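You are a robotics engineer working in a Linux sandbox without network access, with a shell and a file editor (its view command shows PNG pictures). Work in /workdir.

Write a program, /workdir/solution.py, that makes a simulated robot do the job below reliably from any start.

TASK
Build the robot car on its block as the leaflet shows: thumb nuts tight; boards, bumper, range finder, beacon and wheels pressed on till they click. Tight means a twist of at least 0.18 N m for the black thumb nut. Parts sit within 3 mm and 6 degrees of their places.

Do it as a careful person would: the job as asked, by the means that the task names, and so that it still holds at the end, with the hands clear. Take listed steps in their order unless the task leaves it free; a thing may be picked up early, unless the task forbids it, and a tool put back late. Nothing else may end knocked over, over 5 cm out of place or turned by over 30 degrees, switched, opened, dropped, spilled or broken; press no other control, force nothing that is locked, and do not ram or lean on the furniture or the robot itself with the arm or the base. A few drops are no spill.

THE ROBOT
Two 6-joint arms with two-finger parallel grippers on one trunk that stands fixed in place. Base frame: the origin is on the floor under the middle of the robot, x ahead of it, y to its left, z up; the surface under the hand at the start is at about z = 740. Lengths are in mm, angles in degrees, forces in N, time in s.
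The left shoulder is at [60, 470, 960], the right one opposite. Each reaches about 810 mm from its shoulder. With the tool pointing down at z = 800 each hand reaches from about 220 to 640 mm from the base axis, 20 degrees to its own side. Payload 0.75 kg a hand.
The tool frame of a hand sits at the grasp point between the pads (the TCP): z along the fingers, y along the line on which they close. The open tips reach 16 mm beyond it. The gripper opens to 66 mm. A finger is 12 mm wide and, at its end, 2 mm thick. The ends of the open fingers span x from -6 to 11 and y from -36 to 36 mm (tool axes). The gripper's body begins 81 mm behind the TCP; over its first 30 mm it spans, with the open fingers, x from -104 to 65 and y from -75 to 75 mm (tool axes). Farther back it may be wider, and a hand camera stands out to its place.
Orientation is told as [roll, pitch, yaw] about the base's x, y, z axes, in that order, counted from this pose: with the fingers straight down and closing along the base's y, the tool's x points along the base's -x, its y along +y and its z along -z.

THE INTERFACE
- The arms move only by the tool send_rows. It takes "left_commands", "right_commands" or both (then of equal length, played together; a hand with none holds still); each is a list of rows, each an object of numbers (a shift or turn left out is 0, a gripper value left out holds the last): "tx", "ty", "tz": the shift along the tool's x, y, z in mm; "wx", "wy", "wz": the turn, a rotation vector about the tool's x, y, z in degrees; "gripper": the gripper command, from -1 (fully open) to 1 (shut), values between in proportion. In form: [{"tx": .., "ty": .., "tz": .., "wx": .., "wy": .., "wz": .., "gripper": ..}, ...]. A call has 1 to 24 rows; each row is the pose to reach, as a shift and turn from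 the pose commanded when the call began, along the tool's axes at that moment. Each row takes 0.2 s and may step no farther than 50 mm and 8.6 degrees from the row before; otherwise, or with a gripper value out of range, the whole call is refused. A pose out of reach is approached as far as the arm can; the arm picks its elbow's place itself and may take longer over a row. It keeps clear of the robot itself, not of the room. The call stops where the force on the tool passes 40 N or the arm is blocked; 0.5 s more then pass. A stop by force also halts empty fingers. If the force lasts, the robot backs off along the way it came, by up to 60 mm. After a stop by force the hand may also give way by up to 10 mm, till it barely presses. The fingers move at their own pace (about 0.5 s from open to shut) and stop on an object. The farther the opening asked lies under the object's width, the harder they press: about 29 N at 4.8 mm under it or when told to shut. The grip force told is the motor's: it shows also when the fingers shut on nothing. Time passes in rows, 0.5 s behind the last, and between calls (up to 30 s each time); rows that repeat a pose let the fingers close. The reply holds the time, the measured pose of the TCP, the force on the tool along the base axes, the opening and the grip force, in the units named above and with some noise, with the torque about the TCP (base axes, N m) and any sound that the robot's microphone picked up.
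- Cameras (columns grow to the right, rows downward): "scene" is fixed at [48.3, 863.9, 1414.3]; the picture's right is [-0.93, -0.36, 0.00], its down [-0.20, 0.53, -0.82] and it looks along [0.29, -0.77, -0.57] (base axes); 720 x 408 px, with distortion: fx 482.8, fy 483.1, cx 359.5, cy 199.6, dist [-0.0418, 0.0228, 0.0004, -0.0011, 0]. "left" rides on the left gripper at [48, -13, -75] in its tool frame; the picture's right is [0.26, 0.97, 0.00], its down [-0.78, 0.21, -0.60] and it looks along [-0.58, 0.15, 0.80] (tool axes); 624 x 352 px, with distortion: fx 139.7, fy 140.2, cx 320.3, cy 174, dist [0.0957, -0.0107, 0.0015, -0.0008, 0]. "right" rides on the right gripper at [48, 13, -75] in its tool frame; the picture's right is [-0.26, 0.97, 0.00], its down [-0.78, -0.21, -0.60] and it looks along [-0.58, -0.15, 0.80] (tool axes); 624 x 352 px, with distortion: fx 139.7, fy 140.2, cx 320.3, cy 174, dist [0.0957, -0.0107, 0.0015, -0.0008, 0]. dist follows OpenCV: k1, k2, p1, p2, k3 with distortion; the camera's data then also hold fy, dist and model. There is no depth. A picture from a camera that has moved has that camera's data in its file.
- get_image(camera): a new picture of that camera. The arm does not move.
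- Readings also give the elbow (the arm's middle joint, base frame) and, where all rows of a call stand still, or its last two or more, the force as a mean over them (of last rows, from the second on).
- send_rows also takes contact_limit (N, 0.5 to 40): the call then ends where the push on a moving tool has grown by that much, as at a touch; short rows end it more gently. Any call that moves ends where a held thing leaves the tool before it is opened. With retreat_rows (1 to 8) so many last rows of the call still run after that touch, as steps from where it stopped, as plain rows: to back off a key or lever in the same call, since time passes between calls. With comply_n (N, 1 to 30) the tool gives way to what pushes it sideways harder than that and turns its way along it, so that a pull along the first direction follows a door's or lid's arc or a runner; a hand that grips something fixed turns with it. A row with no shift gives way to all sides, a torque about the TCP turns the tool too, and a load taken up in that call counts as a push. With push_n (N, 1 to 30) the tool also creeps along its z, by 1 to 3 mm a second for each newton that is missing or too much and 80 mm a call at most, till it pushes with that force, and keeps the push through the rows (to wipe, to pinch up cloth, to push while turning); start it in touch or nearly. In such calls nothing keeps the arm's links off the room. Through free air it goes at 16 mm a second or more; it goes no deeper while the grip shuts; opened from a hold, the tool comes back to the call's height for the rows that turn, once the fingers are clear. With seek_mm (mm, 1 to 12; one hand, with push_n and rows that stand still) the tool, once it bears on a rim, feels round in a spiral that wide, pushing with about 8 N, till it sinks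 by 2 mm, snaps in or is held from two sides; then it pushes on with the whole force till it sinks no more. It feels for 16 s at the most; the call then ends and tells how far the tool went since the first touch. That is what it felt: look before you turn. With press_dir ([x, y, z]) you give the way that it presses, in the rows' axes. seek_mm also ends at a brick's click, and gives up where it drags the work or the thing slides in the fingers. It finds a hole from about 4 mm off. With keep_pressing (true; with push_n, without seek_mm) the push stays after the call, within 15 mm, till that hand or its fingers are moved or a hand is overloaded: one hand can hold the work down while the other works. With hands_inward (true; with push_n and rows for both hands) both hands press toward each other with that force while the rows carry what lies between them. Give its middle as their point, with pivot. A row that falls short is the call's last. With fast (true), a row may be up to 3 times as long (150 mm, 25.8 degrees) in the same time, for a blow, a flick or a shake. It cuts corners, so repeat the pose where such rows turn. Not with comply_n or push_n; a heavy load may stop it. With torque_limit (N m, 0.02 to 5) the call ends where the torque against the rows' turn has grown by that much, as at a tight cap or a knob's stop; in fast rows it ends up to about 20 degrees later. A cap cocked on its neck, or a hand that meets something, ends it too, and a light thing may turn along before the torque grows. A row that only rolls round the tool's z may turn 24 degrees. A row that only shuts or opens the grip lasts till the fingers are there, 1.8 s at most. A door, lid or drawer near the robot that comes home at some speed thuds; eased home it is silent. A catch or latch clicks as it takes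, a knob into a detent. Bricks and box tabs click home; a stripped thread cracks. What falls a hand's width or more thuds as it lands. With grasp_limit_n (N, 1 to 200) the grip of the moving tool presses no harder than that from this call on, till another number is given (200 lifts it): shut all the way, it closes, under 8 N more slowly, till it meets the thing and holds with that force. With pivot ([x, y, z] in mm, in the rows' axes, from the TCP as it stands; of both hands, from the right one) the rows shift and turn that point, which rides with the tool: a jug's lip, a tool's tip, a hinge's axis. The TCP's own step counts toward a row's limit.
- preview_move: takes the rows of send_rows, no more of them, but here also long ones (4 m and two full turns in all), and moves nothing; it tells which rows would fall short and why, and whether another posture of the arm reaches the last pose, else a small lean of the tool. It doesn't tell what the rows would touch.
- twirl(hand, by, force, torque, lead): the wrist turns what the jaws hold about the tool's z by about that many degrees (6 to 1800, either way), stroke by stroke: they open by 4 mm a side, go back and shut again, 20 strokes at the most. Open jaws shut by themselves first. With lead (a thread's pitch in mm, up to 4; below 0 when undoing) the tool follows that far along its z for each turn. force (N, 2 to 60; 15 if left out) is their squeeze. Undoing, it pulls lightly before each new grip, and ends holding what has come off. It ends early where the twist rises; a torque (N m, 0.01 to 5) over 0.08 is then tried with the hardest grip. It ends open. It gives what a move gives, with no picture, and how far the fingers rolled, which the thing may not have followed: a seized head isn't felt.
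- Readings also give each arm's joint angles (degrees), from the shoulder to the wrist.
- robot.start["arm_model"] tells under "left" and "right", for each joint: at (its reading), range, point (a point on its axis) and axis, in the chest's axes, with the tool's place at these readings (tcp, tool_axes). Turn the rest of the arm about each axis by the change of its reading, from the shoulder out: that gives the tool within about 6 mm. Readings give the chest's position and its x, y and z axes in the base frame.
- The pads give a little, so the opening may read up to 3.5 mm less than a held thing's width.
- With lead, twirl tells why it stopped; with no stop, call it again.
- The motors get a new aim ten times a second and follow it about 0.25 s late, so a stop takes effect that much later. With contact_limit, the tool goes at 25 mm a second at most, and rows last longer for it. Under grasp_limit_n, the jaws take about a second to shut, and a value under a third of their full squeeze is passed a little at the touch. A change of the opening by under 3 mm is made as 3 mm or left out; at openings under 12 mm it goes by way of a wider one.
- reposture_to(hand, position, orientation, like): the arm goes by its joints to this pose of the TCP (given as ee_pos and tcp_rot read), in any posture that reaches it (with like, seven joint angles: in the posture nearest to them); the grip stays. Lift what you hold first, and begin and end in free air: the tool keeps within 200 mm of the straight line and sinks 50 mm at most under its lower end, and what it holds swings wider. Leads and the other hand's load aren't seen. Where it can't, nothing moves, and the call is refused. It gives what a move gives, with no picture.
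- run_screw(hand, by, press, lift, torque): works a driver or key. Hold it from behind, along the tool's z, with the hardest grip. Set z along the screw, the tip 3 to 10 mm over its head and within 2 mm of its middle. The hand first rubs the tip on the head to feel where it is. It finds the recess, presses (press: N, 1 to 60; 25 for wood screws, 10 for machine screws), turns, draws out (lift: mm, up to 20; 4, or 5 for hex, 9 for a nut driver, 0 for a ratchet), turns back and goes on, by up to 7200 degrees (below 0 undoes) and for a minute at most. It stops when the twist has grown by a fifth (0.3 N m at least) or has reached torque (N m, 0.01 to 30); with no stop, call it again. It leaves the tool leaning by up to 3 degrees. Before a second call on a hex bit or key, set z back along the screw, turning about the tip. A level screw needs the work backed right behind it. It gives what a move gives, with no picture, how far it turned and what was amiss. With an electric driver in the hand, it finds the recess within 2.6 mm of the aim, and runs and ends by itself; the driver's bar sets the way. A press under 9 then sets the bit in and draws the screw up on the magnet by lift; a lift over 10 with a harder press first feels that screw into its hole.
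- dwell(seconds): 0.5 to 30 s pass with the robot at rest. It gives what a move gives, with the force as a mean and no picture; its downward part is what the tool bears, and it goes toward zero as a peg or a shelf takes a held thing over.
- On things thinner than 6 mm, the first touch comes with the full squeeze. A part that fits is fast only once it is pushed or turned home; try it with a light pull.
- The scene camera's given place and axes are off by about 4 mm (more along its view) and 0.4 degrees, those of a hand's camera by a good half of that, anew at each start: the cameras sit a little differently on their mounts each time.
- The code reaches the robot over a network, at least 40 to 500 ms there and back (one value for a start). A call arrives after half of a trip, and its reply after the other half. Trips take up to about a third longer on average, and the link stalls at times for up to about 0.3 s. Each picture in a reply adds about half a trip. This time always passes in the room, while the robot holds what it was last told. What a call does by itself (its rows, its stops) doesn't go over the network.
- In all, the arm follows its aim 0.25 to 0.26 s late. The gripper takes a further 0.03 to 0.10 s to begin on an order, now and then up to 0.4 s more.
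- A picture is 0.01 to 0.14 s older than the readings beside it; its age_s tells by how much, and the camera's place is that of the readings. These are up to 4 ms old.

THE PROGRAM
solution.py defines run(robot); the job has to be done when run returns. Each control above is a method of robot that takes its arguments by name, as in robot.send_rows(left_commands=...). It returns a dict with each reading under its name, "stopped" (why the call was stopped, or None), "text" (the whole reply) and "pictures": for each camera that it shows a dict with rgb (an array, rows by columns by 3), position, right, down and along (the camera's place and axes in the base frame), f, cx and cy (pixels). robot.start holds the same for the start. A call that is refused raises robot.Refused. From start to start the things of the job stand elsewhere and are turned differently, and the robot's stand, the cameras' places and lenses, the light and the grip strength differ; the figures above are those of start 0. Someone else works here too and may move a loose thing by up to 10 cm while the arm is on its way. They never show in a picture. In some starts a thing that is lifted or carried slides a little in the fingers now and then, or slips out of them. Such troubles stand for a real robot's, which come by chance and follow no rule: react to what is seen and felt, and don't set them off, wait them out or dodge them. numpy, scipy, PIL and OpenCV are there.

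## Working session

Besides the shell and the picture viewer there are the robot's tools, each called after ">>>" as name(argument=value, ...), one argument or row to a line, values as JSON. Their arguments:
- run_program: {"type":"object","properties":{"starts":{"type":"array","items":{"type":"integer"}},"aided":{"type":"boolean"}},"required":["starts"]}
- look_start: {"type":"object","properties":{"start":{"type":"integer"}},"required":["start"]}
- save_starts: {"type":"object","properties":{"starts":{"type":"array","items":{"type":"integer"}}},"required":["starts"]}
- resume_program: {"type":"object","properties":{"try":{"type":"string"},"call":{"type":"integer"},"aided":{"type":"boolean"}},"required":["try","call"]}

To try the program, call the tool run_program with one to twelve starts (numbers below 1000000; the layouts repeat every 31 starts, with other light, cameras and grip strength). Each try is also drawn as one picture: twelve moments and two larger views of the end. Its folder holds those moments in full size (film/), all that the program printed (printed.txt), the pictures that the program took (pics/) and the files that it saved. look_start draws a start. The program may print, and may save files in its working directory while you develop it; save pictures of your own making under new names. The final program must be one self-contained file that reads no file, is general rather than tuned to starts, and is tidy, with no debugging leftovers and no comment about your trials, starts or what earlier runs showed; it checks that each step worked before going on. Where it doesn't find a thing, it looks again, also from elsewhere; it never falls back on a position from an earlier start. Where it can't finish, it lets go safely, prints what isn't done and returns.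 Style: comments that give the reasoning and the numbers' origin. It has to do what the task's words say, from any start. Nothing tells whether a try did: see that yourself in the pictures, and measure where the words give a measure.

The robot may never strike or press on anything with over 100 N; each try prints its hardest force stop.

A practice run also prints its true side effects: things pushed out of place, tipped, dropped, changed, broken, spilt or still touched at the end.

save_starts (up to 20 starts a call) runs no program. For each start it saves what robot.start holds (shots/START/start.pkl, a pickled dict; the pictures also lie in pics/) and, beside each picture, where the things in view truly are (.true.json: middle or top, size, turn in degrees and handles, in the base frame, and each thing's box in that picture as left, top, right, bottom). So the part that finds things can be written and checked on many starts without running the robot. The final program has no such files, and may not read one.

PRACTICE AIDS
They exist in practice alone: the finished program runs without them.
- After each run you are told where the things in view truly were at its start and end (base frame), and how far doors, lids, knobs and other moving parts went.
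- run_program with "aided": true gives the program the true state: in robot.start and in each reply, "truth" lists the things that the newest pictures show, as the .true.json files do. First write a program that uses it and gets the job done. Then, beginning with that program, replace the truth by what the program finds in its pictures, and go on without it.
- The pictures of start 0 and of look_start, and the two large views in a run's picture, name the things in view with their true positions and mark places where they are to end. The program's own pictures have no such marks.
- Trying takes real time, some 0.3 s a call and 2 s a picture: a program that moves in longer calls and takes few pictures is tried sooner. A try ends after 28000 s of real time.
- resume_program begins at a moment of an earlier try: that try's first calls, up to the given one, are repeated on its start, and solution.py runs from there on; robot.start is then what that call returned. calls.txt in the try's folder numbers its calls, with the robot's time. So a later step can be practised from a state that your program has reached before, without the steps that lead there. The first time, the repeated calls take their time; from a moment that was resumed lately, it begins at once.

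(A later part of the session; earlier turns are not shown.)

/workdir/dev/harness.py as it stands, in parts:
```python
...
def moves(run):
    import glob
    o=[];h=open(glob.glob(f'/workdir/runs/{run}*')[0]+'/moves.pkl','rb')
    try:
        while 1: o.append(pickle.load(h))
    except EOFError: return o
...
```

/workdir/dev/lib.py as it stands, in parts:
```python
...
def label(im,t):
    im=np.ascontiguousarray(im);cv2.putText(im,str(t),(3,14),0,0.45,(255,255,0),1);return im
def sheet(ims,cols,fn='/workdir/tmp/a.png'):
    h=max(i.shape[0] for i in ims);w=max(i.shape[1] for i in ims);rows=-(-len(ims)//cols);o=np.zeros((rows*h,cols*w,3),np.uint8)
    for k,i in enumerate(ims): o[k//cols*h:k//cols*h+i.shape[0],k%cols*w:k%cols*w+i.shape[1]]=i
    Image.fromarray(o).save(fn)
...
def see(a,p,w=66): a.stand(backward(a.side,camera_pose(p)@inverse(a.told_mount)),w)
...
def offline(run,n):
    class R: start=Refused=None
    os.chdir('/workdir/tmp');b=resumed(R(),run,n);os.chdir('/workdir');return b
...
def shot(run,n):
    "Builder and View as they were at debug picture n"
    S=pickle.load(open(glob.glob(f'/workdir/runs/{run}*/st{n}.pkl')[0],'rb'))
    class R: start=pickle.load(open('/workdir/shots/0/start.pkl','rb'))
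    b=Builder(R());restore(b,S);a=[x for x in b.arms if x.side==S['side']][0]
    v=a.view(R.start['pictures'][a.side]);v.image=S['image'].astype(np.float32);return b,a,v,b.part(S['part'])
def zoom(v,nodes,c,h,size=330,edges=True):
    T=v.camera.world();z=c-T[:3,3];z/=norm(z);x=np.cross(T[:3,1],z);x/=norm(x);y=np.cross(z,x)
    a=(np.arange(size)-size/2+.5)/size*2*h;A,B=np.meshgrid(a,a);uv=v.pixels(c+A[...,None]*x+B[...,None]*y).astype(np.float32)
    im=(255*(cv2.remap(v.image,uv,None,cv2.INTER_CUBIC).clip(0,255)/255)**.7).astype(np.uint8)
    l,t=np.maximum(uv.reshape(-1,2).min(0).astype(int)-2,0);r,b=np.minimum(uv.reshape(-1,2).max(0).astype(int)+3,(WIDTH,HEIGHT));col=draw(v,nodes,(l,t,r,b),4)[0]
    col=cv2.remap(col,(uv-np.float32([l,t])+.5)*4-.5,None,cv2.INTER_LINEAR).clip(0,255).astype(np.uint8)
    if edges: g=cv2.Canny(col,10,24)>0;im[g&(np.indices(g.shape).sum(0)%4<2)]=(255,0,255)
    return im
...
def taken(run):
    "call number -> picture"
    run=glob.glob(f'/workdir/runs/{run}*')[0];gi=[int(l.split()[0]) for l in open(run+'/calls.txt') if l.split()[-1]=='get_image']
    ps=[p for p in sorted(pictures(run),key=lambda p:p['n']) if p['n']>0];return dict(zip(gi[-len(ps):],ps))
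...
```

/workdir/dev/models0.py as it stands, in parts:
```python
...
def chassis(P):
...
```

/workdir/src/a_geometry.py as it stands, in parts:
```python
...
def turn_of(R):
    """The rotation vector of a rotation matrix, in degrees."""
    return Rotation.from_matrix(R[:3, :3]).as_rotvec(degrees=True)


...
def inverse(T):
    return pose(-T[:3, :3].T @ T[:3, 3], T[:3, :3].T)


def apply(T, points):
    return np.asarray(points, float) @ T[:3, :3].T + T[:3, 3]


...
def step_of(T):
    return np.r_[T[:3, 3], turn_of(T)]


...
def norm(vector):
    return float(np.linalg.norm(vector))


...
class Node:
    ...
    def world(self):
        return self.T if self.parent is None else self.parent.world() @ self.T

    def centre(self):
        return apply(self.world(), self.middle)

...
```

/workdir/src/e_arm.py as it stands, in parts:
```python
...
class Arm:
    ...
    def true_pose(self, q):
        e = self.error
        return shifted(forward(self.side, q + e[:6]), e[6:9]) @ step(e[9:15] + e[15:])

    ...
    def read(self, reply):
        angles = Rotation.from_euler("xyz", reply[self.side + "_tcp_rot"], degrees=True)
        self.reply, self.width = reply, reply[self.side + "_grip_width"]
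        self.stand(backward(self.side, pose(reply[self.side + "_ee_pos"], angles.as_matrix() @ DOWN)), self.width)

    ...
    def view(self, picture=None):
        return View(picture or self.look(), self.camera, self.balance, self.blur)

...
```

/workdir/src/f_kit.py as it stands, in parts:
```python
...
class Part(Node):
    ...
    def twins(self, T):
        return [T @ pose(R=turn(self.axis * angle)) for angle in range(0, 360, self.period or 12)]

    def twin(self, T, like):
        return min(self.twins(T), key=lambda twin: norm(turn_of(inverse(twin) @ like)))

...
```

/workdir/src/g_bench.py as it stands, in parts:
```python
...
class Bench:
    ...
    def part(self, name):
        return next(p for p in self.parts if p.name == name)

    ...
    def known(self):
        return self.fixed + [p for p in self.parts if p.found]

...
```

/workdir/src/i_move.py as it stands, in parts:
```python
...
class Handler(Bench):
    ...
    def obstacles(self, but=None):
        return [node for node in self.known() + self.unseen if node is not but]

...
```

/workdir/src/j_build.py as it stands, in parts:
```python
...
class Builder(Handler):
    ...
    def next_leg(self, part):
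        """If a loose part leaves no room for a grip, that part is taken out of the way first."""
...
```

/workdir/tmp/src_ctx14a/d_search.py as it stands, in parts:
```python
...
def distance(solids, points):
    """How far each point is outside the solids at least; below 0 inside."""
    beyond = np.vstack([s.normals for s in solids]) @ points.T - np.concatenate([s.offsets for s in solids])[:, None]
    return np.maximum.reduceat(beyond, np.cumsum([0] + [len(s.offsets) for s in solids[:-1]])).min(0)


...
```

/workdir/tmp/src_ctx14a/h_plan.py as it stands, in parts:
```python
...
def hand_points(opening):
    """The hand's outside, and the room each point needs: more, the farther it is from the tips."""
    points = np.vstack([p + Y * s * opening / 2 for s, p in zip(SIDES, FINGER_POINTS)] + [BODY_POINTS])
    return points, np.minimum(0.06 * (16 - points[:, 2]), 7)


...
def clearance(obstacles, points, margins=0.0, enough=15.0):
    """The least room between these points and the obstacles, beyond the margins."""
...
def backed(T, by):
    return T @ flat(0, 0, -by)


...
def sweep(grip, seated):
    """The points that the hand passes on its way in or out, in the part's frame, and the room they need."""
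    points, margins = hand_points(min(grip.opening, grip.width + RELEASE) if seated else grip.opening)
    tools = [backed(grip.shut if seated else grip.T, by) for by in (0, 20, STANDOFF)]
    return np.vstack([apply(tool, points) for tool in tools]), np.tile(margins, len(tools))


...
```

```bash
cd /workdir && cat src/h_plan.py
```

```text
# ----------------------------------------------------------------------------------------------
# Planning: which hand takes a part how, and where it is set down if one grip can't do it all.
# ----------------------------------------------------------------------------------------------

def finger_points(s):
    """Points on a finger: rings round the wedge, close together at its tip, and some on the rest."""
    wedge, *rest = finger_model(s)
    tip, waist = wedge.corners[[0, 1, 3, 2]], wedge.corners[[4, 5, 7, 6]]
    rings = [tip + (waist - tip) * share for share in (0, 0.05, 0.1, 0.17, 0.25, 0.35, 0.47, 0.6, 0.8, 1)]
    return np.vstack([ring + (np.roll(ring, 1, 0) - ring) * share for ring in rings for share in (0, 1 / 3, 2 / 3)]
                     + [surface(rest, 60)[0]] + [solid.corners for solid in rest])


# The rail, the hand camera, the housing opposite it and the wrist, within the span that the task tells.
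BODY = [box((-25, 25), (-75, 75), (-111, -81), DARK), box((25, 66), (-30, 30), (-111, -70), DARK),
        box((-104, -25), (-35, 35), (-135, -90), DARK), box((-35, 35), (-35, 35), (-240, -111), DARK)]
FINGER_POINTS = [finger_points(s) for s in SIDES]
BODY_POINTS = np.vstack([surface(BODY, 200)[0]] + [solid.corners for solid in BODY])
STEEPEST = 62.0         # degrees from upright; beyond it the rail meets the table
RELEASE = 5.0           # mm that the jaws open to let go
LIFT, HOVER = 22.0, 14.0    # mm that a part is lifted off the table, and held over its entry
NUT_PLAY = 6.0          # mm that the jaws open to go back round a nut
LEG_RISK = 3.0          # each grip and set-down is a risk of its own, as much as a very awkward posture
STANDOFF = 45.0         # mm from which the hand looks at a thing and comes in


def hand_points(opening):
    """The hand's outside, and the room each point needs: more, the farther it is from the tips."""
    points = np.vstack([p + Y * s * opening / 2 for s, p in zip(SIDES, FINGER_POINTS)] + [BODY_POINTS])
    return points, np.minimum(0.06 * (16 - points[:, 2]), 7)


OUTLINE, OUTLINE_MARGINS = (points[ConvexHull(hand_points(30)[0]).vertices] for points in hand_points(30))


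def clearance(obstacles, points, margins=0.0, enough=15.0):
    """The least room between these points and the obstacles, beyond the margins."""
    margins, least = np.broadcast_to(margins, len(points)), enough
    for node in obstacles:
        p = apply(inverse(node.world()), points)
        near = np.maximum(node.low - p, p - node.high).max(1) - margins < least
        if near.any():
            least = min(least, (distance(node.solids, p[near]) - margins[near]).min())
    return least


def backed(T, by):
    return T @ flat(0, 0, -by)


def strain(arm, tools, rise, at_limit=np.inf):
    """How awkward it is for an arm to take these poses and to rise from them; inf if it can't. Near the
    stretched arm a millimetre takes degrees of the shoulder, which has the most friction. at_limit is the
    price of using up the room that is left for corrections, which adds a centimetre to the reach."""
    raised = tools.copy()
    raised[..., 2, 3] += rise
    q = arm.joints(np.array([tools, raised]))
    lean = np.degrees(np.arccos(np.clip(-tools[..., 2, 2], -1, 1)))
    room, slack = (np.minimum(q - low, high - q).min((0, -1)) for low, high in ((LOWEST, HIGHEST), LIMITS))
    cost = ((lean / 45) ** 2 + (q[0, ..., 5] / 250) ** 2 + 5 / (np.abs(room) + 1)
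            + 4 * np.exp((LOWEST[2] - q[..., 2].min(0)) / 12))
    return np.where((lean < STEEPEST) & (slack > 0.3), cost + np.where(room > 1.2, 0, at_limit - 5 * slack), np.inf)


class Leg:
    """One hand carries a part, held by a grip, from one pose to another; the last leg ends in its seat."""

    def __init__(self, part, arm, grip, start, end, last, cost):
        self.part, self.arm, self.grip = part, arm, grip
        self.start, self.end, self.last, self.cost = start, end, last, cost


def efforts(arms, tools, rise, at_limit=np.inf):
    """The strain of these poses for one arm, then for the other; inf where the hand meets the table."""
    cost = np.full((len(arms), len(tools)), np.inf)
    possible = np.nonzero(tools[:, 2, 2] < 0)[0]
    lowest = (tools[possible, 2, :3] @ OUTLINE.T - OUTLINE_MARGINS).min(1) + tools[possible, 2, 3]
    possible = possible[lowest > TABLE_TOP]
    cost[:, possible] = [strain(arm, tools[possible], rise, at_limit) for arm in arms]
    return cost.ravel()


def sweep(grip, seated):
    """The points that the hand passes on its way in or out, in the part's frame, and the room they need."""
    points, margins = hand_points(min(grip.opening, grip.width + RELEASE) if seated else grip.opening)
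    tools = [backed(grip.shut if seated else grip.T, by) for by in (0, 20, STANDOFF)]
    return np.vstack([apply(tool, points) for tool in tools]), np.tile(margins, len(tools))


def grazing(part, grip, seated):
    """The cost of the hand's lack of room at the part itself."""
    room = clearance([part], apply(part.world(), sweep(grip, seated)[0]), 0.0, 4.0)
    return max(1.5 - room, 0) if room > 0.3 else np.inf


def crowding(part, T, grip, seated, obstacles):
    """The cost of the hand's lack of room among other things, at a pose of the part."""
    swept, margins = sweep(grip, seated)
    aside = part.out * (1, 1, 0) * RELEASE * seated              # a wheel clicks before it is quite home
    room = clearance(obstacles, apply(T, swept) + aside, margins, 4.0)
    return 0.25 * (4 - room) if room > 0.3 else np.inf


def cheapest(arms, part, grips, stops, goals, obstacles):
    """The first leg of the cheapest chain of up to four from where the part is, by way of stops, to
    one of the goals; with no goals, to any stop.

    cost holds a row for each pose of the part and a column for each hand and grip. Room for the
    hand is dear to work out, so it is only added where the cheapest chain passes.
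    """
    starts = part.twins(part.world())
    poses = np.array(starts + stops + goals)
    kind = np.repeat([0, 1, 2], [len(starts), len(stops), len(goals)])
    meets, holds = np.array([grip.T for grip in grips]), np.array([grip.shut for grip in grips])
    cost = np.array([efforts(arms, T @ meets, LIFT, at_limit=40) for T in starts]
                    + [efforts(arms, T @ meets, LIFT) for T in stops]
                    + [efforts(arms, T @ holds, part.entry + HOVER) for T in goals])
    cost += np.tile([grip.cost for grip in grips], len(arms))
    turned_over = poses[:, 2, :3] @ poses[0, 2, :3] < 0.99
    cost[np.ix_(turned_over, np.tile([grip.rough for grip in grips], len(arms)))] = np.inf
    cost[np.ix_(kind == 2, np.tile([grip.fetch for grip in grips], len(arms)))] = np.inf
    columns = np.nonzero(np.isfinite(cost).sum(0) > 1)[0]
    cost, checked = cost[:, columns], set()
    while len(columns):
        total, trail, best = np.where(kind == 0, 0.0, np.inf), [], (np.inf, 0, 0)
        for depth in range(4 if stops and goals else 1):
            rows = np.nonzero(total + LEG_RISK < best[0])[0]
            if not len(rows):
                break
            taken = total[rows, None] + cost[rows]
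            left = taken.min(0) + cost + LEG_RISK
            trail.append((rows[taken.argmin(0)], left.argmin(1)))
            total = left.min(1)
            finished = np.where(kind == kind[-1], total, np.inf)
            best = min(best, (finished.min(), depth, finished.argmin()))
            total[kind != 1] = np.inf
        if not np.isfinite(best[0]) or kind[-1] == 0:
            break
        chain, end = [], best[2]
        for came_from, held_by in trail[best[1]::-1]:
            chain.append((came_from[held_by[end]], held_by[end], end))
            end = chain[-1][0]
        fresh = {(row, column) for a, column, b in chain for row in (a, b)} - checked
        for row, column in fresh or [chain[-1][:2]]:
            arm, grip = arms[columns[column] // len(grips)], grips[columns[column] % len(grips)]
            if not fresh:
                return Leg(part, arm, grip, poses[row], poses[chain[-1][2]], kind[chain[-1][2]] == 2, best[0])
            seated = kind[row] == 2
            if (grip, seated) not in checked:
                cost[np.ix_((kind == 2) == seated, columns % len(grips) == columns[column] % len(grips))] += (
                    grazing(part, grip, seated))
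            cost[row, column] += crowding(part, poses[row], grip, seated, obstacles)
            checked.add((grip, seated))
            if arm.over_platform(arm.joints(poses[row] @ grip.T), np.vstack([OUTLINE, OUTLINE - Z * STANDOFF])) < 3:
                cost[row, column] = np.inf
        checked |= fresh
    return None


def askew(part):
    """The level grips, turned about the vertical: with them the tool can lean toward a far part that
    lies across its way."""
    up, grips = part.world()[2, :3], []
    for grip, yaw in itertools.product(part.grips, (15, -15, 30, -30, 45, -45)):
        width = (grip.width + 10 * np.sin(np.radians(abs(yaw)))) / np.cos(np.radians(yaw))      # a tip is 10 wide
        if abs(grip.T[:3, 1] @ up) < 0.05 and grip.T[:3, 2] @ up < -0.4 and width < FULLY_OPEN - 3:
            pinch = pose(apply(grip.T, PINCH))
            grips.append(Grip(pinch @ pose(R=turn(up * yaw)) @ inverse(pinch) @ grip.T, width, 12,
                              grip.cost + 3 + abs(yaw) / 10, rough=True))
    return grips


def free_poses(part, rests, obstacles):
    """Poses on the table with room round the part and its grip near both arms: for each of these
    rests and each yaw the best three."""
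    free = np.uint8(relief(obstacles) == 0)
    free[:TABLE_AREA[0][0] - MAP_CORNER[0]] = 0
    room = cv2.distanceTransform(free, cv2.DIST_L2, 3)
    places, poses = lattice((230, 470), (-210, 210), 10), []
    for R in rests:
        for yaw in range(0, 360, 15):
            T = part.resting(turn(Z * yaw) @ R)
            T = shifted(T, -apply(T @ part.grips[0].T, PINCH) * (1, 1, 0))
            least = room[on_map(places[:, None] + apply(T, np.vstack([part.skin[0], part.corners[::3]])))].min(1)
            far = np.linalg.norm(places - (310, 0, 0), axis=1)      # there both hands can stand upright
            worth = np.where(least > 8, np.minimum(least, 40) - 0.15 * far, -np.inf)
            for _ in range(3):
                if np.isfinite(worth.max()):
                    poses.append(shifted(T, places[worth.argmax()]))
                    worth[np.linalg.norm(places - places[worth.argmax()], axis=1) < 50] = -np.inf
    return poses


def plan(arms, part, goals, obstacles):
    """The next leg of a part's way to one of the goals, or None."""
    leg = cheapest(arms, part, part.grips, [], goals, obstacles) if goals else None
    if leg is not None and leg.cost < 3 * LEG_RISK + 0.5:        # two legs cost that much at best
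        return leg
    # It is set down as it lies now, or upright; only if that doesn't do, on any face.
    now = part.nearest_rest()[0]
    for choice in ([now] + [np.eye(3)] * int(now[2, 2] < 0.7 and part.axis[2]), [now] + part.rests):
        if leg := cheapest(arms, part, part.grips + askew(part), free_poses(part, choice, obstacles), goals, obstacles):
            break
    return leg


def stroke(arms, nut, seat, obstacles):
    """The hand, the grip and the yaws with which a nut on its stud can be turned farthest at a time.

    A hand that has to lean to reach the nut swings round it on a cone.
    """
    yaws, best = np.arange(0, -720, -4), (0, None)
    turns = np.array([seat @ flat(0, 0, 0, yaw) for yaw in yaws])
    points, margins = hand_points(nut.grips[0].width + NUT_PLAY)
    from_above = [grip for grip in nut.grips if grip.T[2, 2] < -0.5 and grip.T[1, 1] > 0 and not grip.fetch]
    for grip in sorted(from_above, key=lambda g: g.T[2, 2]):
        tools = turns @ grip.T
        for arm in arms:
            good = strain(arm, tools, nut.thread + 6) < 3.2
            if min(good.sum() * 2, 300) <= best[0]:
                continue
            room = [ok and clearance(obstacles, apply(T, points), margins, 1.0) >= 1
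                    for ok, T in zip(good[:90], tools)]
            good &= np.tile(room, 2)
            joined = good[1:] & good[:-1] & (np.abs(np.diff(arm.joints(tools), axis=0)).max(1) < 15)
            ends = np.nonzero(np.diff(np.r_[0, joined, 0]))[0].reshape(-1, 2)
            for first, last in ends:
                spare = max(last - first - 75, 0) // 2
                run = yaws[first + spare:last + 1 - spare]
                best = max(best, (min(run[0] - run[-1], 300), (arm, grip, run)), key=lambda b: b[0])
    return best[1]
```

```bash
cd /workdir && cat > tmp/q.py <<'E'
exec(open('/workdir/dev/lib.py').read())
print(open('/workdir/dev/lib.py').read().count('def moves'))
run='070_start48'
L=open(glob.glob(f'/workdir/runs/{run}*')[0]+'/calls.txt').read().splitlines()
for l in L:
    if l.split()[0].isdigit() and 829<=int(l.split()[0])<=845: print(l[:200])
T=taken(run)
ks=[k for k in T if 830<=k<=850]
print(ks)
sheet([label(T[k]['rgb'],k) for k in ks[:4]],2)
E
python tmp/q.py; grep -rn "def moves" dev/ tmp/*.py | head -3; ls runs/070_start48 | grep -v -E "^(st|gl|ov)" | head -30
```

```text
0
829 2296.6 s send_rows
830 2302.8 s send_rows
831 2304.2 s send_rows
832 2304.9 s get_image
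833 2308.4 s send_rows
834 2309.1 s get_image
835 2311.3 s send_rows
836 2313.3 s send_rows
837 2315.4 s send_rows
838 2317.6 s send_rows
839 2319.6 s send_rows
840 2321.7 s send_rows
841 2323.5 s send_rows
842 2325.0 s send_rows
843 2326.9 s send_rows
844 2328.4 s send_rows
845 2330.8 s send_rows
[832, 834, 848, 850]
dev/harness.py:71:def moves(run):
tmp/q.py:2:print(open('/workdir/dev/lib.py').read().count('def moves'))
calls.txt
cp1032.pkl
cp1331.pkl
cp174.pkl
cp194.pkl
cp215.pkl
cp243.pkl
cp268.pkl
cp288.pkl
cp309.pkl
cp358.pkl
cp464.pkl
cp47.pkl
cp68.pkl
cp688.pkl
cp714.pkl
cp828.pkl
cp885.pkl
cp910.pkl
cp951.pkl
film
film.png
log.txt
moves.pkl
notes.txt
pics
printed.txt
solution.py
```

View /workdir/tmp/a.png

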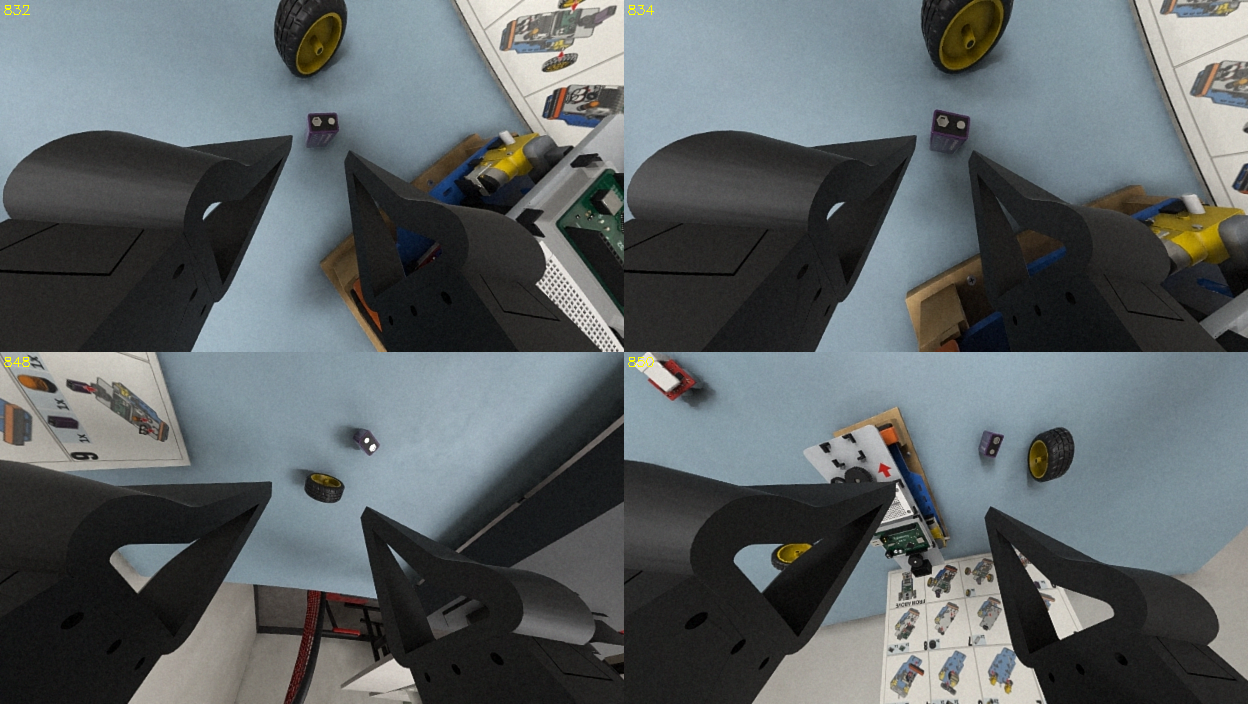

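```bash
cd /workdir && sed -n 40,110p dev/harness.py | cut -c1-220; grep -n "" runs/070_start48/log.txt | head -5 | cut -c1-200
```

```text
    note(f'  #{n} see {agreement[part][0]:.2f}/{agreement[part][1]} {ref.name[:5]} {agreement[ref][0]:.2f} tool',f(step_of(inverse(before)@arm.tool.T)),'part',f(step_of(pose(-part.middle)@inverse(was)@part.T@pose(part.mi
    pickle.dump(dict(state(b),side=arm.side,part=part.name,image=view.image.astype(np.float16),extra=None),open(f'st{n}.pkl','wb'))
    l,t,r,bb=view.window([part],45)
    if r-l>8 and bb-t>8: cv2.imwrite(f'ov{n:04d}.jpg',overlay(view,nodes,(l,t,r,bb),3 if r-l<170 else 2)[...,::-1])
def state(b):
    nodes=[b.table,b.chassis,b.block,b.studs,b.leaflet,b.stand]+b.parts;nm=lambda n:None if n is None else n.name if n.name!='tool' else [a.side for a in b.arms if a.tool is n][0]
    plain=lambda o:{k:v for k,v in vars(o).items() if k in('T','found','fitted','votes','error','covariance','lag','lag_covariance','q','aim','width','balance','blur','told_mount','reply','clicked')}
    S=dict(nodes={n.name:(plain(n),nm(n.parent)) for n in nodes},fixed=[n.name for n in b.fixed],unseen=[(n.name,n.T,[s.corners for s in n.solids]) for n in b.unseen[1:]],arms=[(plain(a),a.camera.T,nm(a.held)) for a in b
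    for a in S['arms']: a[0]['reply']={k:v for k,v in a[0]['reply'].items() if k not in('pictures',)}
    return S
def restore(b,S):
    nodes={n.name:n for n in [b.table,b.chassis,b.block,b.studs,b.leaflet,b.stand]+b.parts};nodes.update({a.side:a.tool for a in b.arms});nodes[None]=None
    for k,(d,p) in S['nodes'].items(): d.pop('raised',0);vars(nodes[k]).update(d);nodes[k].parent=nodes[p]
    b.fixed=[nodes[k] for k in S['fixed']];b.unseen+=[Node(n,T,[Solid(c,DARK) for c in cs]) for n,T,cs in S['unseen']]
    for a,(d,C,h) in zip(b.arms,S['arms']): vars(a).update({k:v for k,v in d.items() if not k.startswith('lag') or d['lag'].ndim==1});a.camera.T=C;a.held=nodes[h];a.held and setattr(a.held,'grip',a.held.grips[0]);q=a.q;a
def checkpoint(b,what='',extra=None):
    n=b.arms[0].robot.n;S=state(b);S['extra']=extra;pickle.dump(S,open(f'cp{n}.pkl','wb'));note('== checkpoint',n,what)
def resumed(robot,run,n):
    import glob
    S=pickle.load(open(glob.glob(f'/workdir/runs/{run}*/cp{n}.pkl')[0],'rb'))
    robot=Proxy(robot,n);robot.start=pickle.load(open('/workdir/shots/0/start.pkl','rb'));b=Builder(robot);restore(b,S);b.extra=S['extra'];return b
def truth_of(b,name):
    r=max((a.reply for a in b.arms),key=lambda r:r.get('time',0));t=r.get('truth') or []
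    return [(x['centre'],x['yaw'],x.get('tilt')) for x in (t['things'] if isinstance(t,dict) else t) if name in x['name']]
_send=Arm.send
def send(a,aims,width=None,**kw):
    q0,a0=a.q.copy(),a.aim.copy();r=_send(a,aims,width,**kw)
    if 'runs' in os.getcwd():
        with open('moves.pkl','ab') as h: pickle.dump(dict(n=a.robot.n,side=a.side,q0=q0,a0=a0,aims=np.array(aims),q=a.q.copy(),lag=a.lag.copy(),F=a.reply[a.side+'_contact_force'],M=a.reply[a.side+'_wrist_torque'],t=a.re
    return r
Arm.send=send
def moves(run):
    import glob
    o=[];h=open(glob.glob(f'/workdir/runs/{run}*')[0]+'/moves.pkl','rb')
    try:
        while 1: o.append(pickle.load(h))
    except EOFError: return o
def extra_text(r): return [l for l in r['text'].split('\n') if not l.startswith(('left_','right_','chest','time','left joints','right joints'))]
1:#### 1 reposture_to {'hand': 'right', 'position': [279.36037771228524, -70.48514796875511, 1083.6398700735394], 'orientation': [0.4826885911497295, -0.4056711772690747, 0.09892428051336367], 'like':
2: time: 4.5
3:left_ee_pos: [388.3, 322.7, 1077.3]
4:left_tcp_rot: [0.3, 0.9, -0.1]
5:left_contact_force: [-2.9, 1.7, -3.1]
```

```bash
cd /workdir && cat > tmp/q.py <<'E'
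exec(open('/workdir/dev/lib.py').read())
np.set_printoptions(precision=1,suppress=True,linewidth=200)
run='070_start48'
b,a,v,p=shot(run,834)
for m in moves(run):
    if 831<=m['n']<=845:
        T=a.true_pose(m['q']); 
        pts,mar=hand_points(40)
        cl=sorted((round(clearance([o],apply(T,pts),0,30),1),o.name) for o in b.known() if o is not p)[:3]
        print(m['n'],T[:3,3],'q',m['q'],'aim-q',m['aims'][-1]-m['q'],'F',m['F'],'M',m['M'],cl)
print(T)
E
python tmp/q.py; awk '/^#### 838 /,/^#### 839 /' runs/070_start48/log.txt | cut -c1-300 | tail -22
```

```text
831 [420.9 190.8 815.1] q [-54.1  39.7  90.   48.6  67.3  53.3] aim-q [ 0.2 -0.4 -0.9 -0.1  0.2  0.6] F [-6.3, 8.2, 3.4] M [0.01, -0.02, -0.04] [(np.float64(18.8), 'deck'), (np.float64(20.1), 'front nut'), (np.float64(24.6), 'breadboard')]
833 [436.1 193.2 792.9] q [-51.4  49.5  75.   41.3  78.8  51.2] aim-q [ 1.2 -0.7 -0.4  0.1 -0.2 -2.1] F [-12.5, 12.2, 5.9] M [-0.57, -0.23, -1.0] [(np.float64(-1.5), 'breadboard'), (np.float64(0.6), 'deck'), (np.float64(1.3), 'bumper')]
835 [435.3 192.5 792.3] q [-51.5  49.9  74.5  41.   79.3  51.4] aim-q [ 1.4 -0.6 -0.7  0.1 -0.1 -2.6] F [-12.6, 11.4, 5.0] M [-0.39, -0.22, -1.08] [(np.float64(-2.3), 'breadboard'), (np.float64(0.9), 'bumper'), (np.float64(1.4), 'deck')]
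836 [435.4 192.1 792.2] q [-51.5  49.8  74.5  41.   79.2  51.5] aim-q [ 1.4 -2.2 -0.7  0.3 -0.2 -2.7] F [-5.6, 2.6, -6.4] M [0.3, -0.42, -0.89] [(np.float64(-2.6), 'breadboard'), (np.float64(1.0), 'bumper'), (np.float64(1.3), 'deck')]
837 [435.5 191.9 792.5] q [-51.5  49.8  74.4  41.   79.3  51.5] aim-q [ 1.4 -2.2 -0.7  0.3 -0.2 -2.8] F [-1.0, -4.0, -5.7] M [0.53, -0.25, -0.56] [(np.float64(-2.8), 'breadboard'), (np.float64(1.0), 'deck'), (np.float64(1.3), 'bumper')]
838 [437.1 191.5 785.9] q [-51.5  50.1  75.2  41.7  77.4  49.9] aim-q [ 2.5 -0.1  0.2  0.3 -0.4 -1.7] F [-6.3, -3.5, 11.8] M [-1.2, -0.21, -1.06] [(np.float64(-4.2), 'bumper'), (np.float64(-0.7), 'breadboard'), (np.float64(-0.3), 'chassis')]
839 [436.7 191.7 785.4] q [-51.5  50.1  75.4  41.8  77.3  49.5] aim-q [ 2.5 -0.1 -0.   0.3 -0.2 -1.2] F [-9.2, 0.9, 10.9] M [-0.96, -0.22, -0.92] [(np.float64(-4.5), 'bumper'), (np.float64(-0.7), 'chassis'), (np.float64(-0.6), 'breadboard')]
840 [436.8 192.  785.3] q [-51.5  50.1  75.5  41.9  77.2  49.2] aim-q [ 2.5 -0.1 -0.1  0.1 -0.2 -1. ] F [-6.5, -0.3, 8.8] M [-0.85, -0.16, -0.8] [(np.float64(-4.4), 'bumper'), (np.float64(-1.0), 'chassis'), (np.float64(-0.5), 'breadboard')]
841 [436.8 192.  785.2] q [-51.5  50.1  75.4  41.9  77.3  49.2] aim-q [ 2.5 -0.1 -0.   0.2 -0.3 -1. ] F [-8.8, 1.1, 9.9] M [-0.79, -0.33, -0.9] [(np.float64(-4.2), 'bumper'), (np.float64(-1.1), 'chassis'), (np.float64(-0.5), 'breadboard')]
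842 [436.8 192.1 785.2] q [-51.5  50.1  75.4  41.9  77.3  49.2] aim-q [ 2.5 -0.1 -0.   0.2 -0.2 -0.9] F [-8.1, 1.6, 9.8] M [-0.89, -0.4, -1.04] [(np.float64(-4.2), 'bumper'), (np.float64(-1.1), 'chassis'), (np.float64(-0.4), 'breadboard')]
843 [436.2 192.  785.4] q [-51.6  50.1  75.5  41.8  77.4  49.1] aim-q [ 0.3 -1.3 -0.5 -0.   0.1  0.2] F [3.0, -3.7, -3.3] M [-0.26, -0.2, -0.28] [(np.float64(-4.5), 'bumper'), (np.float64(-0.9), 'chassis'), (np.float64(-0.6), 'breadboard')]
844 [436.1 191.9 785.4] q [-51.5  50.1  75.5  41.7  77.3  49.1] aim-q [ 0.2 -1.3 -0.5  0.1  0.2  0.2] F [1.9, -2.3, -2.7] M [0.05, -0.21, -0.11] [(np.float64(-4.5), 'bumper'), (np.float64(-0.7), 'breadboard'), (np.float64(-0.6), 'chassis')]
845 [420.1 166.5 818.6] q [-54.6  48.3  71.6  39.5  83.6  50.9] aim-q [ 0.  -2.4 -0.4  0.  -0.   0.1] F [1.3, -1.9, -8.4] M [-0.22, -0.21, -0.23] [(np.float64(1.5), 'deck'), (np.float64(10.6), 'breadboard'), (np.float64(13.6), 'bumper')]
[[  0.4   0.8   0.3 420.1]
 [  0.6  -0.5   0.6 166.5]
 [  0.7  -0.   -0.7 818.6]
 [  0.    0.    0.    1. ]]
#### 838 send_rows {'left_commands': 5} 
 time: 2317.6
left_ee_pos: [450.7, 187.3, 789.2]
left_tcp_rot: [1.5, 43.9, -118.8]
left_contact_force: [-6.3, -3.5, 11.8]
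left_wrist_torque: [-1.2, -0.21, -1.06]
left_grip_width: 39.8
left_grip_force: 0.0
left_joint angles: [51.5, 50.1, 0.0, 75.2, -41.8, 77.4, -50.0]
left_elbow: [227.1, 259.7, 1107.0]
right_ee_pos: [290.6, -476.7, 1000.4]
right_tcp_rot: [-0.8, -0.5, 3.1]
right_contact_force: [3.8, -0.8, -0.4]
right_wrist_torque: [0.03, -0.07, -0.04]
right_grip_width: 48.7
right_grip_force: 0.0
right_joint angles: [-1.0, -23.5, 0.0, 124.8, -0.8, 78.2, -4.0]
right_elbow: [-4.9, -468.9, 1258.8]
left joints allow a turn about the tool's z of: [120.0, -220.0]
chest position: [-0.4, -0.1, 959.9]
chest axes: [[1.0, 0.0, 0.0004], [0.0, 1.0, 0.0], [-0.0004, 0.0, 1.0]]
#### 839 send_rows {'left_commands': 5} 
```

```bash
cd /workdir && cat > tmp/q.py <<'E'
exec(open('/workdir/dev/lib.py').read())
np.set_printoptions(precision=1,suppress=True,linewidth=200)
run='070_start48'
b,a,v,p=shot(run,832)
T0=a.tool.T
pts,mar=hand_points(40)
def rep(T):
    o=[]
    for n in b.known():
        if n is p: continue
        d=distance(n.solids,apply(inverse(n.world()),apply(T,pts)));k=d.argmin();o.append((round(float(d[k]),1),n.name,pts[k].round().tolist(),apply(T,pts[k]).round().tolist()))
    return sorted(o)[:3]
g=min(p.grips,key=lambda g:min(norm(step_of(inverse(backed(t@g.T,45))@T0)) for t in p.twins(p.T)))
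t=min(p.twins(p.T),key=lambda t:norm(step_of(inverse(backed(t@g.T,45))@T0)))
for by in (45,35,25,20,16,8,0): print(by,backed(t@g.T,by)[:3,3],rep(backed(t@g.T,by)))
for m in moves(run):
    if m['n'] in(831,833,838): print(m['n'],rep(a.true_pose(m['q'])), turn_of(inverse(t@g.T)@a.true_pose(m['q'])))
print(b.chassis.T[:3,3])
E
python tmp/q.py
```

```text
45 [421.4 188.9 813.1] [(14.8, 'deck', [-80.0, 35.0, -90.0], [372.0, 75.0, 830.0]), (23.8, 'front nut', [-25.0, 75.0, -81.0], [429.0, 90.0, 867.0]), (24.9, 'breadboard', [-28.0, 47.0, -55.0], [419.0, 117.0, 842.0])]
35 [426.5 193.5 805.8] [(9.7, 'deck', [-80.0, 35.0, -90.0], [377.0, 79.0, 823.0]), (19.6, 'bumper', [-80.0, 35.0, -90.0], [377.0, 79.0, 823.0]), (21.5, 'breadboard', [-25.0, 75.0, -81.0], [434.0, 94.0, 860.0])]
25 [431.6 198.1 798.6] [(3.7, 'deck', [-56.0, 34.0, -90.0], [391.0, 100.0, 832.0]), (12.3, 'bumper', [-80.0, 35.0, -90.0], [382.0, 84.0, 816.0]), (14.2, 'breadboard', [-25.0, 75.0, -81.0], [439.0, 99.0, 852.0])]
20 [434.2 200.4 794.9] [(3.1, 'deck', [-69.0, 35.0, -101.0], [384.0, 89.0, 828.0]), (8.6, 'bumper', [-80.0, 35.0, -90.0], [385.0, 86.0, 812.0]), (10.6, 'breadboard', [-25.0, 75.0, -81.0], [441.0, 101.0, 849.0])]
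16 [436.2 202.2 792. ] [(1.1, 'deck', [-69.0, 35.0, -101.0], [386.0, 90.0, 825.0]), (6.5, 'bumper', [-80.0, 35.0, -90.0], [387.0, 88.0, 809.0]), (10.5, 'breadboard', [-25.0, 75.0, -81.0], [443.0, 103.0, 846.0])]
8 [440.3 205.9 786.2] [(1.0, 'bumper', [-80.0, 35.0, -90.0], [391.0, 92.0, 804.0]), (2.6, 'deck', [-70.0, 35.0, -106.0], [387.0, 91.0, 821.0]), (6.7, 'block', [-104.0, 35.0, -90.0], [382.0, 76.0, 788.0])]
0 [444.4 209.5 780.4] [(-1.7, 'bumper', [-80.0, 35.0, -90.0], [395.0, 95.0, 798.0]), (0.9, 'block', [-104.0, 35.0, -90.0], [386.0, 80.0, 782.0]), (3.3, 'chassis', [-104.0, 35.0, -90.0], [386.0, 80.0, 782.0])]
831 [(18.3, 'deck', [-56.0, 34.0, -90.0], [370.0, 97.0, 845.0]), (19.8, 'front nut', [-25.0, 75.0, -81.0], [418.0, 86.0, 859.0]), (24.1, 'breadboard', [-25.0, 75.0, -81.0], [418.0, 86.0, 859.0])] [ 0.4 -1.1 12.4]
833 [(-1.5, 'breadboard', [-25.0, 75.0, -81.0], [462.0, 91.0, 834.0]), (0.7, 'bumper', [-104.0, 35.0, -90.0], [392.0, 58.0, 789.0]), (0.7, 'deck', [-70.0, 35.0, -106.0], [401.0, 70.0, 823.0])] [11.9 -0.2  2.6]
838 [(-4.1, 'bumper', [-80.0, 35.0, -90.0], [403.0, 72.0, 799.0]), (-0.7, 'breadboard', [-25.0, 75.0, -81.0], [462.0, 90.0, 829.0]), (-0.4, 'chassis', [-104.0, 35.0, -90.0], [393.0, 57.0, 783.0])] [11.1 -0.4  2. ]
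[502.6  54.5 783.8]
```

```bash
cd /workdir && cat > tmp/q.py <<'E'
exec(open('/workdir/dev/lib.py').read())
np.set_printoptions(precision=1,suppress=True,linewidth=200)
run='070_start48'
b0=offline(run,828);p0=b0.part('battery');print(p0.centre(),turn_of(p0.T))
b,a,v,p=shot(run,832);print(p.centre(),turn_of(p.T))
b,a,v,p=shot(run,834);print(p.centre(),turn_of(p.T))
leg=b0.next_leg(p0);g=leg.grip
print(leg.arm.side,leg.cost,g.slant,turn_of(leg.start))
for T in (leg.start,p.twin(p.T,leg.start)):
    swept,mar=sweep(g,False)
    print(clearance(b.obstacles(p),apply(T,swept),mar,10),clearance(b.obstacles(p),apply(T,swept),0,10))
E
python tmp/q.py; grep -n -B3 -A12 "battery" runs/070_start48/notes.txt | sed -n 1,5p | cut -c1-200
```

```text
[452.8 219.  764.1] [-0.  -0.  42.5]
[452.5 217.6 764. ] [-0.   0.  59.6]
[452.5 217.7 763.9] [-0.1  0.  60.4]
left 8.541750759158699 0 [-0.  -0.  42.5]
1.703888581288492 8.703888581288492
-11.474373268923529 -4.916823473934892
16-find long spacer 0.63 [395. 276. 760.] 0
17-find beacon 0.68 [463. -53. 749.] -84
18-find front nut 0.90 [334. 154. 748.] -1
19:find battery 0.28 [453. 219. 764.] 43
20-find rear nut 0.79 [ 407. -115.  747.] 1
```

```bash
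cd /workdir && cat > tmp/q.py <<'E'
import glob,re,numpy as np
rows=[]
for f in sorted(glob.glob('runs/06*/notes.txt')+glob.glob('runs/07*/notes.txt')+glob.glob('runs/05*/notes.txt')):
    L=open(f).read().splitlines()
    for i,l in enumerate(L):
        if m:=re.match(r'gripping (.*?) \[(.*)\]',l):
            v=np.array(m[2].split(),float);rows.append((np.linalg.norm(v),f.split('/')[1],m[1],v,L[i+1][:30],L[i+2][:40]))
print(len(rows),np.percentile([r[0] for r in rows],[50,90,99]))
for r in sorted(rows,key=lambda r:-r[0])[:22]: print(round(r[0],1),*r[1:])
E
python tmp/q.py; n=$(grep -n "^leg right wheel" runs/070_start48/notes.txt | head -1 | cut -d: -f1); sed -n "$((n-2)),\$p" runs/070_start48/notes.txt | grep -v "^examine" | cut -c1-150 | head -60
```

```text
1396 [0.82628681 1.14122741 2.89868745]
19.4 070_start48 battery [ 9.66 16.16 -4.63] width 0.00 26.00 TROUBLE the jaws didn't get the battery
15.1 066_start53 short spacer [ -8.55  -3.65 -11.9 ] width 0.00 15.60 TROUBLE the jaws didn't get the short sp
14.3 066_start53 short spacer [ -7.19  -2.97 -12.  ] width 0.00 15.60 TROUBLE the jaws didn't get the short sp
5.7 052_start15 right motor [-2.91 -1.58 -4.61] width 17.20 18.30   #114 see 0.25/174 chass 0.43 tool [-0.
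5.5 065_start38 beacon [ 2.23 -2.46 -4.34] width 15.50 16.20 short by [-2.56  3.88  0.23]
5.2 068_start52 battery [0.35 2.47 4.55] width 24.80 26.00   #838 see 0.64/105 chass 0.20 tool [-0.
4.5 064_start38 beacon [ 1.25 -1.57 -4.07] width 15.50 16.20 short by [-2.09  2.99  0.7 ]
4.2 053_start14 rear nut [-4.1  -0.97  0.55] width 24.80 25.40   #465 see 0.70/62 block 0.00 tool [0.0 
3.7 053_start11 short spacer [-0.67  0.28 -3.58] width 14.80 15.60   #268 see 0.29/54 chass 0.33 tool [-0.2
3.4 068_start51 beacon [-1.37 -2.78 -1.4 ] width 15.70 16.20   #693 see 0.58/113 drive 0.08 tool [0.2
3.3 066_start40 motor clamp [ 1.87 -1.16  2.48] width 21.10 22.40   #127 see 0.32/289 block 0.00 tool [0.0
3.3 069_start67 controller board [-2.86  1.39 -0.93] width 58.80 60.60   #632 see 0.36/224 block 0.44 tool [0.0
3.2 050_start13 long spacer [-0.22  1.6  -2.81] width 14.00 15.60   #315 see 0.18/64 chass 0.29 tool [-0.1
3.2 053_start11 left wheel [ 1.11 -1.52  2.59] width 25.60 25.40 SLID left wheel 0.61 [0.71 0.85] [ 0.08 
2.9 067_start43 front nut [-1.74 -1.49 -1.75] width 24.80 25.40   #356 see 0.80/76 deck 0.60 tool [-0.1 
2.8 062_start19 left motor [0.35 1.3  2.48] width 17.40 18.20   #79 see 0.43/183 block 0.49 tool [0.1 
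2.8 062_start19 front nut [-1.66 -1.61 -1.59] width 24.90 25.40   #310 see 0.75/76 deck 0.58 tool [0.1 -
2.6 068_start50 driver board [-2.24 -1.2  -0.74] width 42.10 43.00 short by [3.02 2.18 1.32]
2.6 069_start65 battery [-2.23  0.14 -1.3 ] width 16.00 17.00   #686 see 0.47/137 block 0.00 tool [0.0
2.5 056_start32 rear nut [ 1.3  -2.01  0.83] width 24.80 25.40   #442 see 0.81/71 deck 0.62 tool [-0.1 
2.5 064_start38 right motor [1.99 0.37 1.41] width 17.00 18.20 short by [1.63 2.19 3.71]
2.5 062_start20 driver board [ 1.06  2.03 -0.89] width 42.00 43.00   #180 see 0.39/352 block 0.50 tool [-0.
== checkpoint 1032 left wheel
spokes [-0.32  0.34]
leg right wheel right 8.95 True lean [25, 36] [ 0.  0. 27.] slant 6 
there? right wheel 0.03 else 0.43 59.12 24.45
TROUBLE the right wheel isn't where it was
chassis? [0.42 0.42 0.42] [-0.2   1.44 -0.74  0.55  0.24  0.11] 
chassis? [0.42 0.42 0.42] [-0.15 -0.09 -0.17  0.02  0.29 -0.01] 
TROUBLE the right wheel can't be found
chassis? [0.43 0.43 0.43] [-0.16  1.28 -0.68  0.43  0.19  0.07] 
chassis? [0.42 0.42 0.42] [-0.23 -0.06 -0.15  0.01  0.37 -0.02] 
lies right wheel True 1.22 [ 588. -222.  753.] [-0. -1. -0.] 0.52
spokes [-0.34 -0.33]
leg right wheel right 17.20 False lean [36, 54] [ 0.  0. 15.] slant 0 
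there? right wheel 0.72 else 0.71 0.04 0.01
  #1206 see 0.72/141 block 0.00 tool [-0.0 0.0 -0.1 0.0 0.0 -0.0] part [0.1 -0.0 -0.1 0.1 -2.3 -0.0]
  #1208 see 0.68/148 block 0.00 tool [0.0 -0.0 -0.0 0.0 0.0 -0.0] part [0.0 -0.0 -0.5 0.1 0.0 -0.0]
gripping right wheel [ 0.58 -0.   -0.11]
width 0.00 61.50
TROUBLE the jaws didn't get the right wheel
chassis? [0.41 0.4  0.4 ] [-0.02  0.18 -0.19 -0.    0.08  0.07] 
lies right wheel True 1.27 [ 618. -236.  753.] [-0.  1. -0.] 0.37
spokes [0.34 0.29]
leg right wheel right 17.21 False lean [36, 54] [ 0.  0. 15.] slant 0 
there? right wheel 0.73 else 0.73 0.01 0.00
  #1239 see 0.74/139 block 0.00 tool [-0.1 0.0 -0.1 -0.0 0.0 0.0] part [0.1 -0.1 -0.2 0.1 -2.0 0.0]
  #1241 see 0.70/152 block 0.00 tool [0.0 -0.0 -0.0 0.0 0.0 -0.0] part [-0.1 -0.0 -0.5 0.0 -0.4 -0.0]
gripping right wheel [ 0.41 -0.76 -0.28]
width 61.90 61.50
  #1247 see 0.64/168 block 0.00 tool [0.0 0.0 0.0 0.0 0.0 0.0] part [0.1 0.9 -1.3 0.1 -0.1 -0.2]
  #1250 see 0.55/176 block 0.30 tool [-1.2 -0.4 -0.2 -0.0 -0.2 0.1] part [0.0 -0.1 -0.0 -0.1 -0.0 -0.1]
  #1255 see 0.49/138 block 0.34 tool [-0.1 0.1 -0.2 -0.0 -0.0 -0.1] part [3.5 -0.6 -0.1 0.0 -0.0 1.2]
leg right wheel right 8.67 True lean [0, 36] [ 0.   0.  29.5] slant 0 
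there? right wheel 0.78 else 0.79 0.04 0.01
  #1258 see 0.80/98 block 0.18 tool [-0.3 0.3 0.1 -0.0 0.0 0.0] part [0.2 0.4 0.0 0.0 -0.0 -0.1]
  #1260 see 0.76/106 block 0.23 tool [0.1 0.2 0.0 -0.0 0.0 0.0] part [-0.4 0.2 -0.1 -0.0 -0.0 0.1]
gripping right wheel [-0.56  0.34 -0.09]
width 25.50 25.40
  #1267 see 0.74/101 block 0.19 tool [-0.3 0.1 0.4 -0.1 -0.0 -0.0] part [-0.1 -0.3 0.5 -0.1 0.7 0.1]
  #1270 see 0.74/102 contr 0.35 tool [-0.7 0.5 -0.3 0.1 0.1 0.0] part [-0.2 0.0 -0.0 0.0 0.3 -0.0]
  #1272 see 0.74/101 contr 0.36 tool [-0.0 0.2 -0.1 0.0 -0.0 0.0] part [-0.1 0.0 -0.0 0.0 0.1 -0.0]
peck [0 0 0] [ 1.15 -0.11  3.35]
peck [0.8 0.  0. ] [1.41 0.31 0.43]
peck [-0.8  0.   0. ] [ 0.75 -0.07  0.2 ]
  #1282 see 0.75/100 contr 0.34 tool [0.1 -0.3 -0.5 0.0 0.0 0.1] part [-0.0 -0.0 -0.0 -0.0 0.0 -0.0]
peck [1.6 0.  0. ] [ 2.09 -0.33  4.44]
peck [-1.6  0.   0. ] [ 0.98 -0.17  0.29]
peck [0.  0.8 0. ] [1.15 0.25 0.04]
  #1292 see 0.77/102 contr 0.35 tool [0.4 -0.1 -0.6 -0.1 -0.0 0.1] part [-0.0 -0.0 -0.0 -0.0 0.0 -0.0]
peck [0.8 0.8 0. ] [2.35 0.07 4.01]
peck [-0.8  0.8  0. ] [1.17 0.57 0.69]
peck [1.6 0.8 0. ] [2.51 0.21 3.81]
  #1302 see 0.76/104 contr 0.37 tool [0.6 -0.2 -0.8 -0.0 -0.0 0.2] part [-0.0 -0.0 -0.0 -0.0 0.1 0.0]
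peck [-1.6  0.8  0. ] [0.64 0.57 0.95]
peck [ 0.  -0.8  0. ] [ 2.9  -0.72  3.99]
peck [ 0.8 -0.8  0. ] [ 2.77 -0.31  3.52]
  #1312 see 0.78/106 contr 0.37 tool [0.6 -0.1 -0.7 -0.0 -0.0 0.2] part [-0.2 -0.0 -0.0 -0.0 0.3 0.0]
peck [-0.8 -0.8  0. ] [ 1.59 -0.87  4.27]
peck [ 1.6 -0.8  0. ] [ 3.86 -0.51  4.29]
peck [-1.6 -0.8  0. ] [ 2.13 -3.17  5.58]
MAP END the right wheel doesn't go in
```

```bash
cd /workdir && cat > tmp/q.py <<'E'
exec(open('/workdir/dev/lib.py').read())
run='070_start48'
T=taken(run)
ks=[k for k in T if 1032<=k<=1206]
print(ks)
b=offline(run,1032);w=b.part('right wheel');print(w.centre())
ims=[]
for k in ks:
    p=T[k];a=[x for x in b.arms if x.side==p['side']][0];see(a,p);v=a.view(p)
    c=np.array([570,-215,765.]);loc=apply(inverse(v.camera.world()),c)
    if loc[2]>0.6*norm(loc) and norm(loc)<330: ims.append(label(zoom(v,[],c,80,150,False),k))
print(len(ims))
sheet(ims[:48],8)
E
python tmp/q.py
```

```text
[1032, 1036, 1039, 1041, 1047, 1049, 1051, 1054, 1056, 1058, 1060, 1063, 1065, 1067, 1069, 1072, 1074, 1076, 1078, 1081, 1083, 1085, 1087, 1089, 1091, 1093, 1097, 1099, 1101, 1103, 1105, 1107, 1109, 1111, 1113, 1115, 1119, 1122, 1124, 1127, 1129, 1131, 1134, 1136, 1138, 1140, 1143, 1145, 1147, 1149, 1152, 1154, 1156, 1158, 1161, 1163, 1165, 1167, 1169, 1171, 1173, 1177, 1179, 1181, 1183, 1185, 1187, 1189, 1193, 1195, 1197, 1199, 1202, 1204, 1206]
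[ 595.95 -190.03  772.29]
33
```

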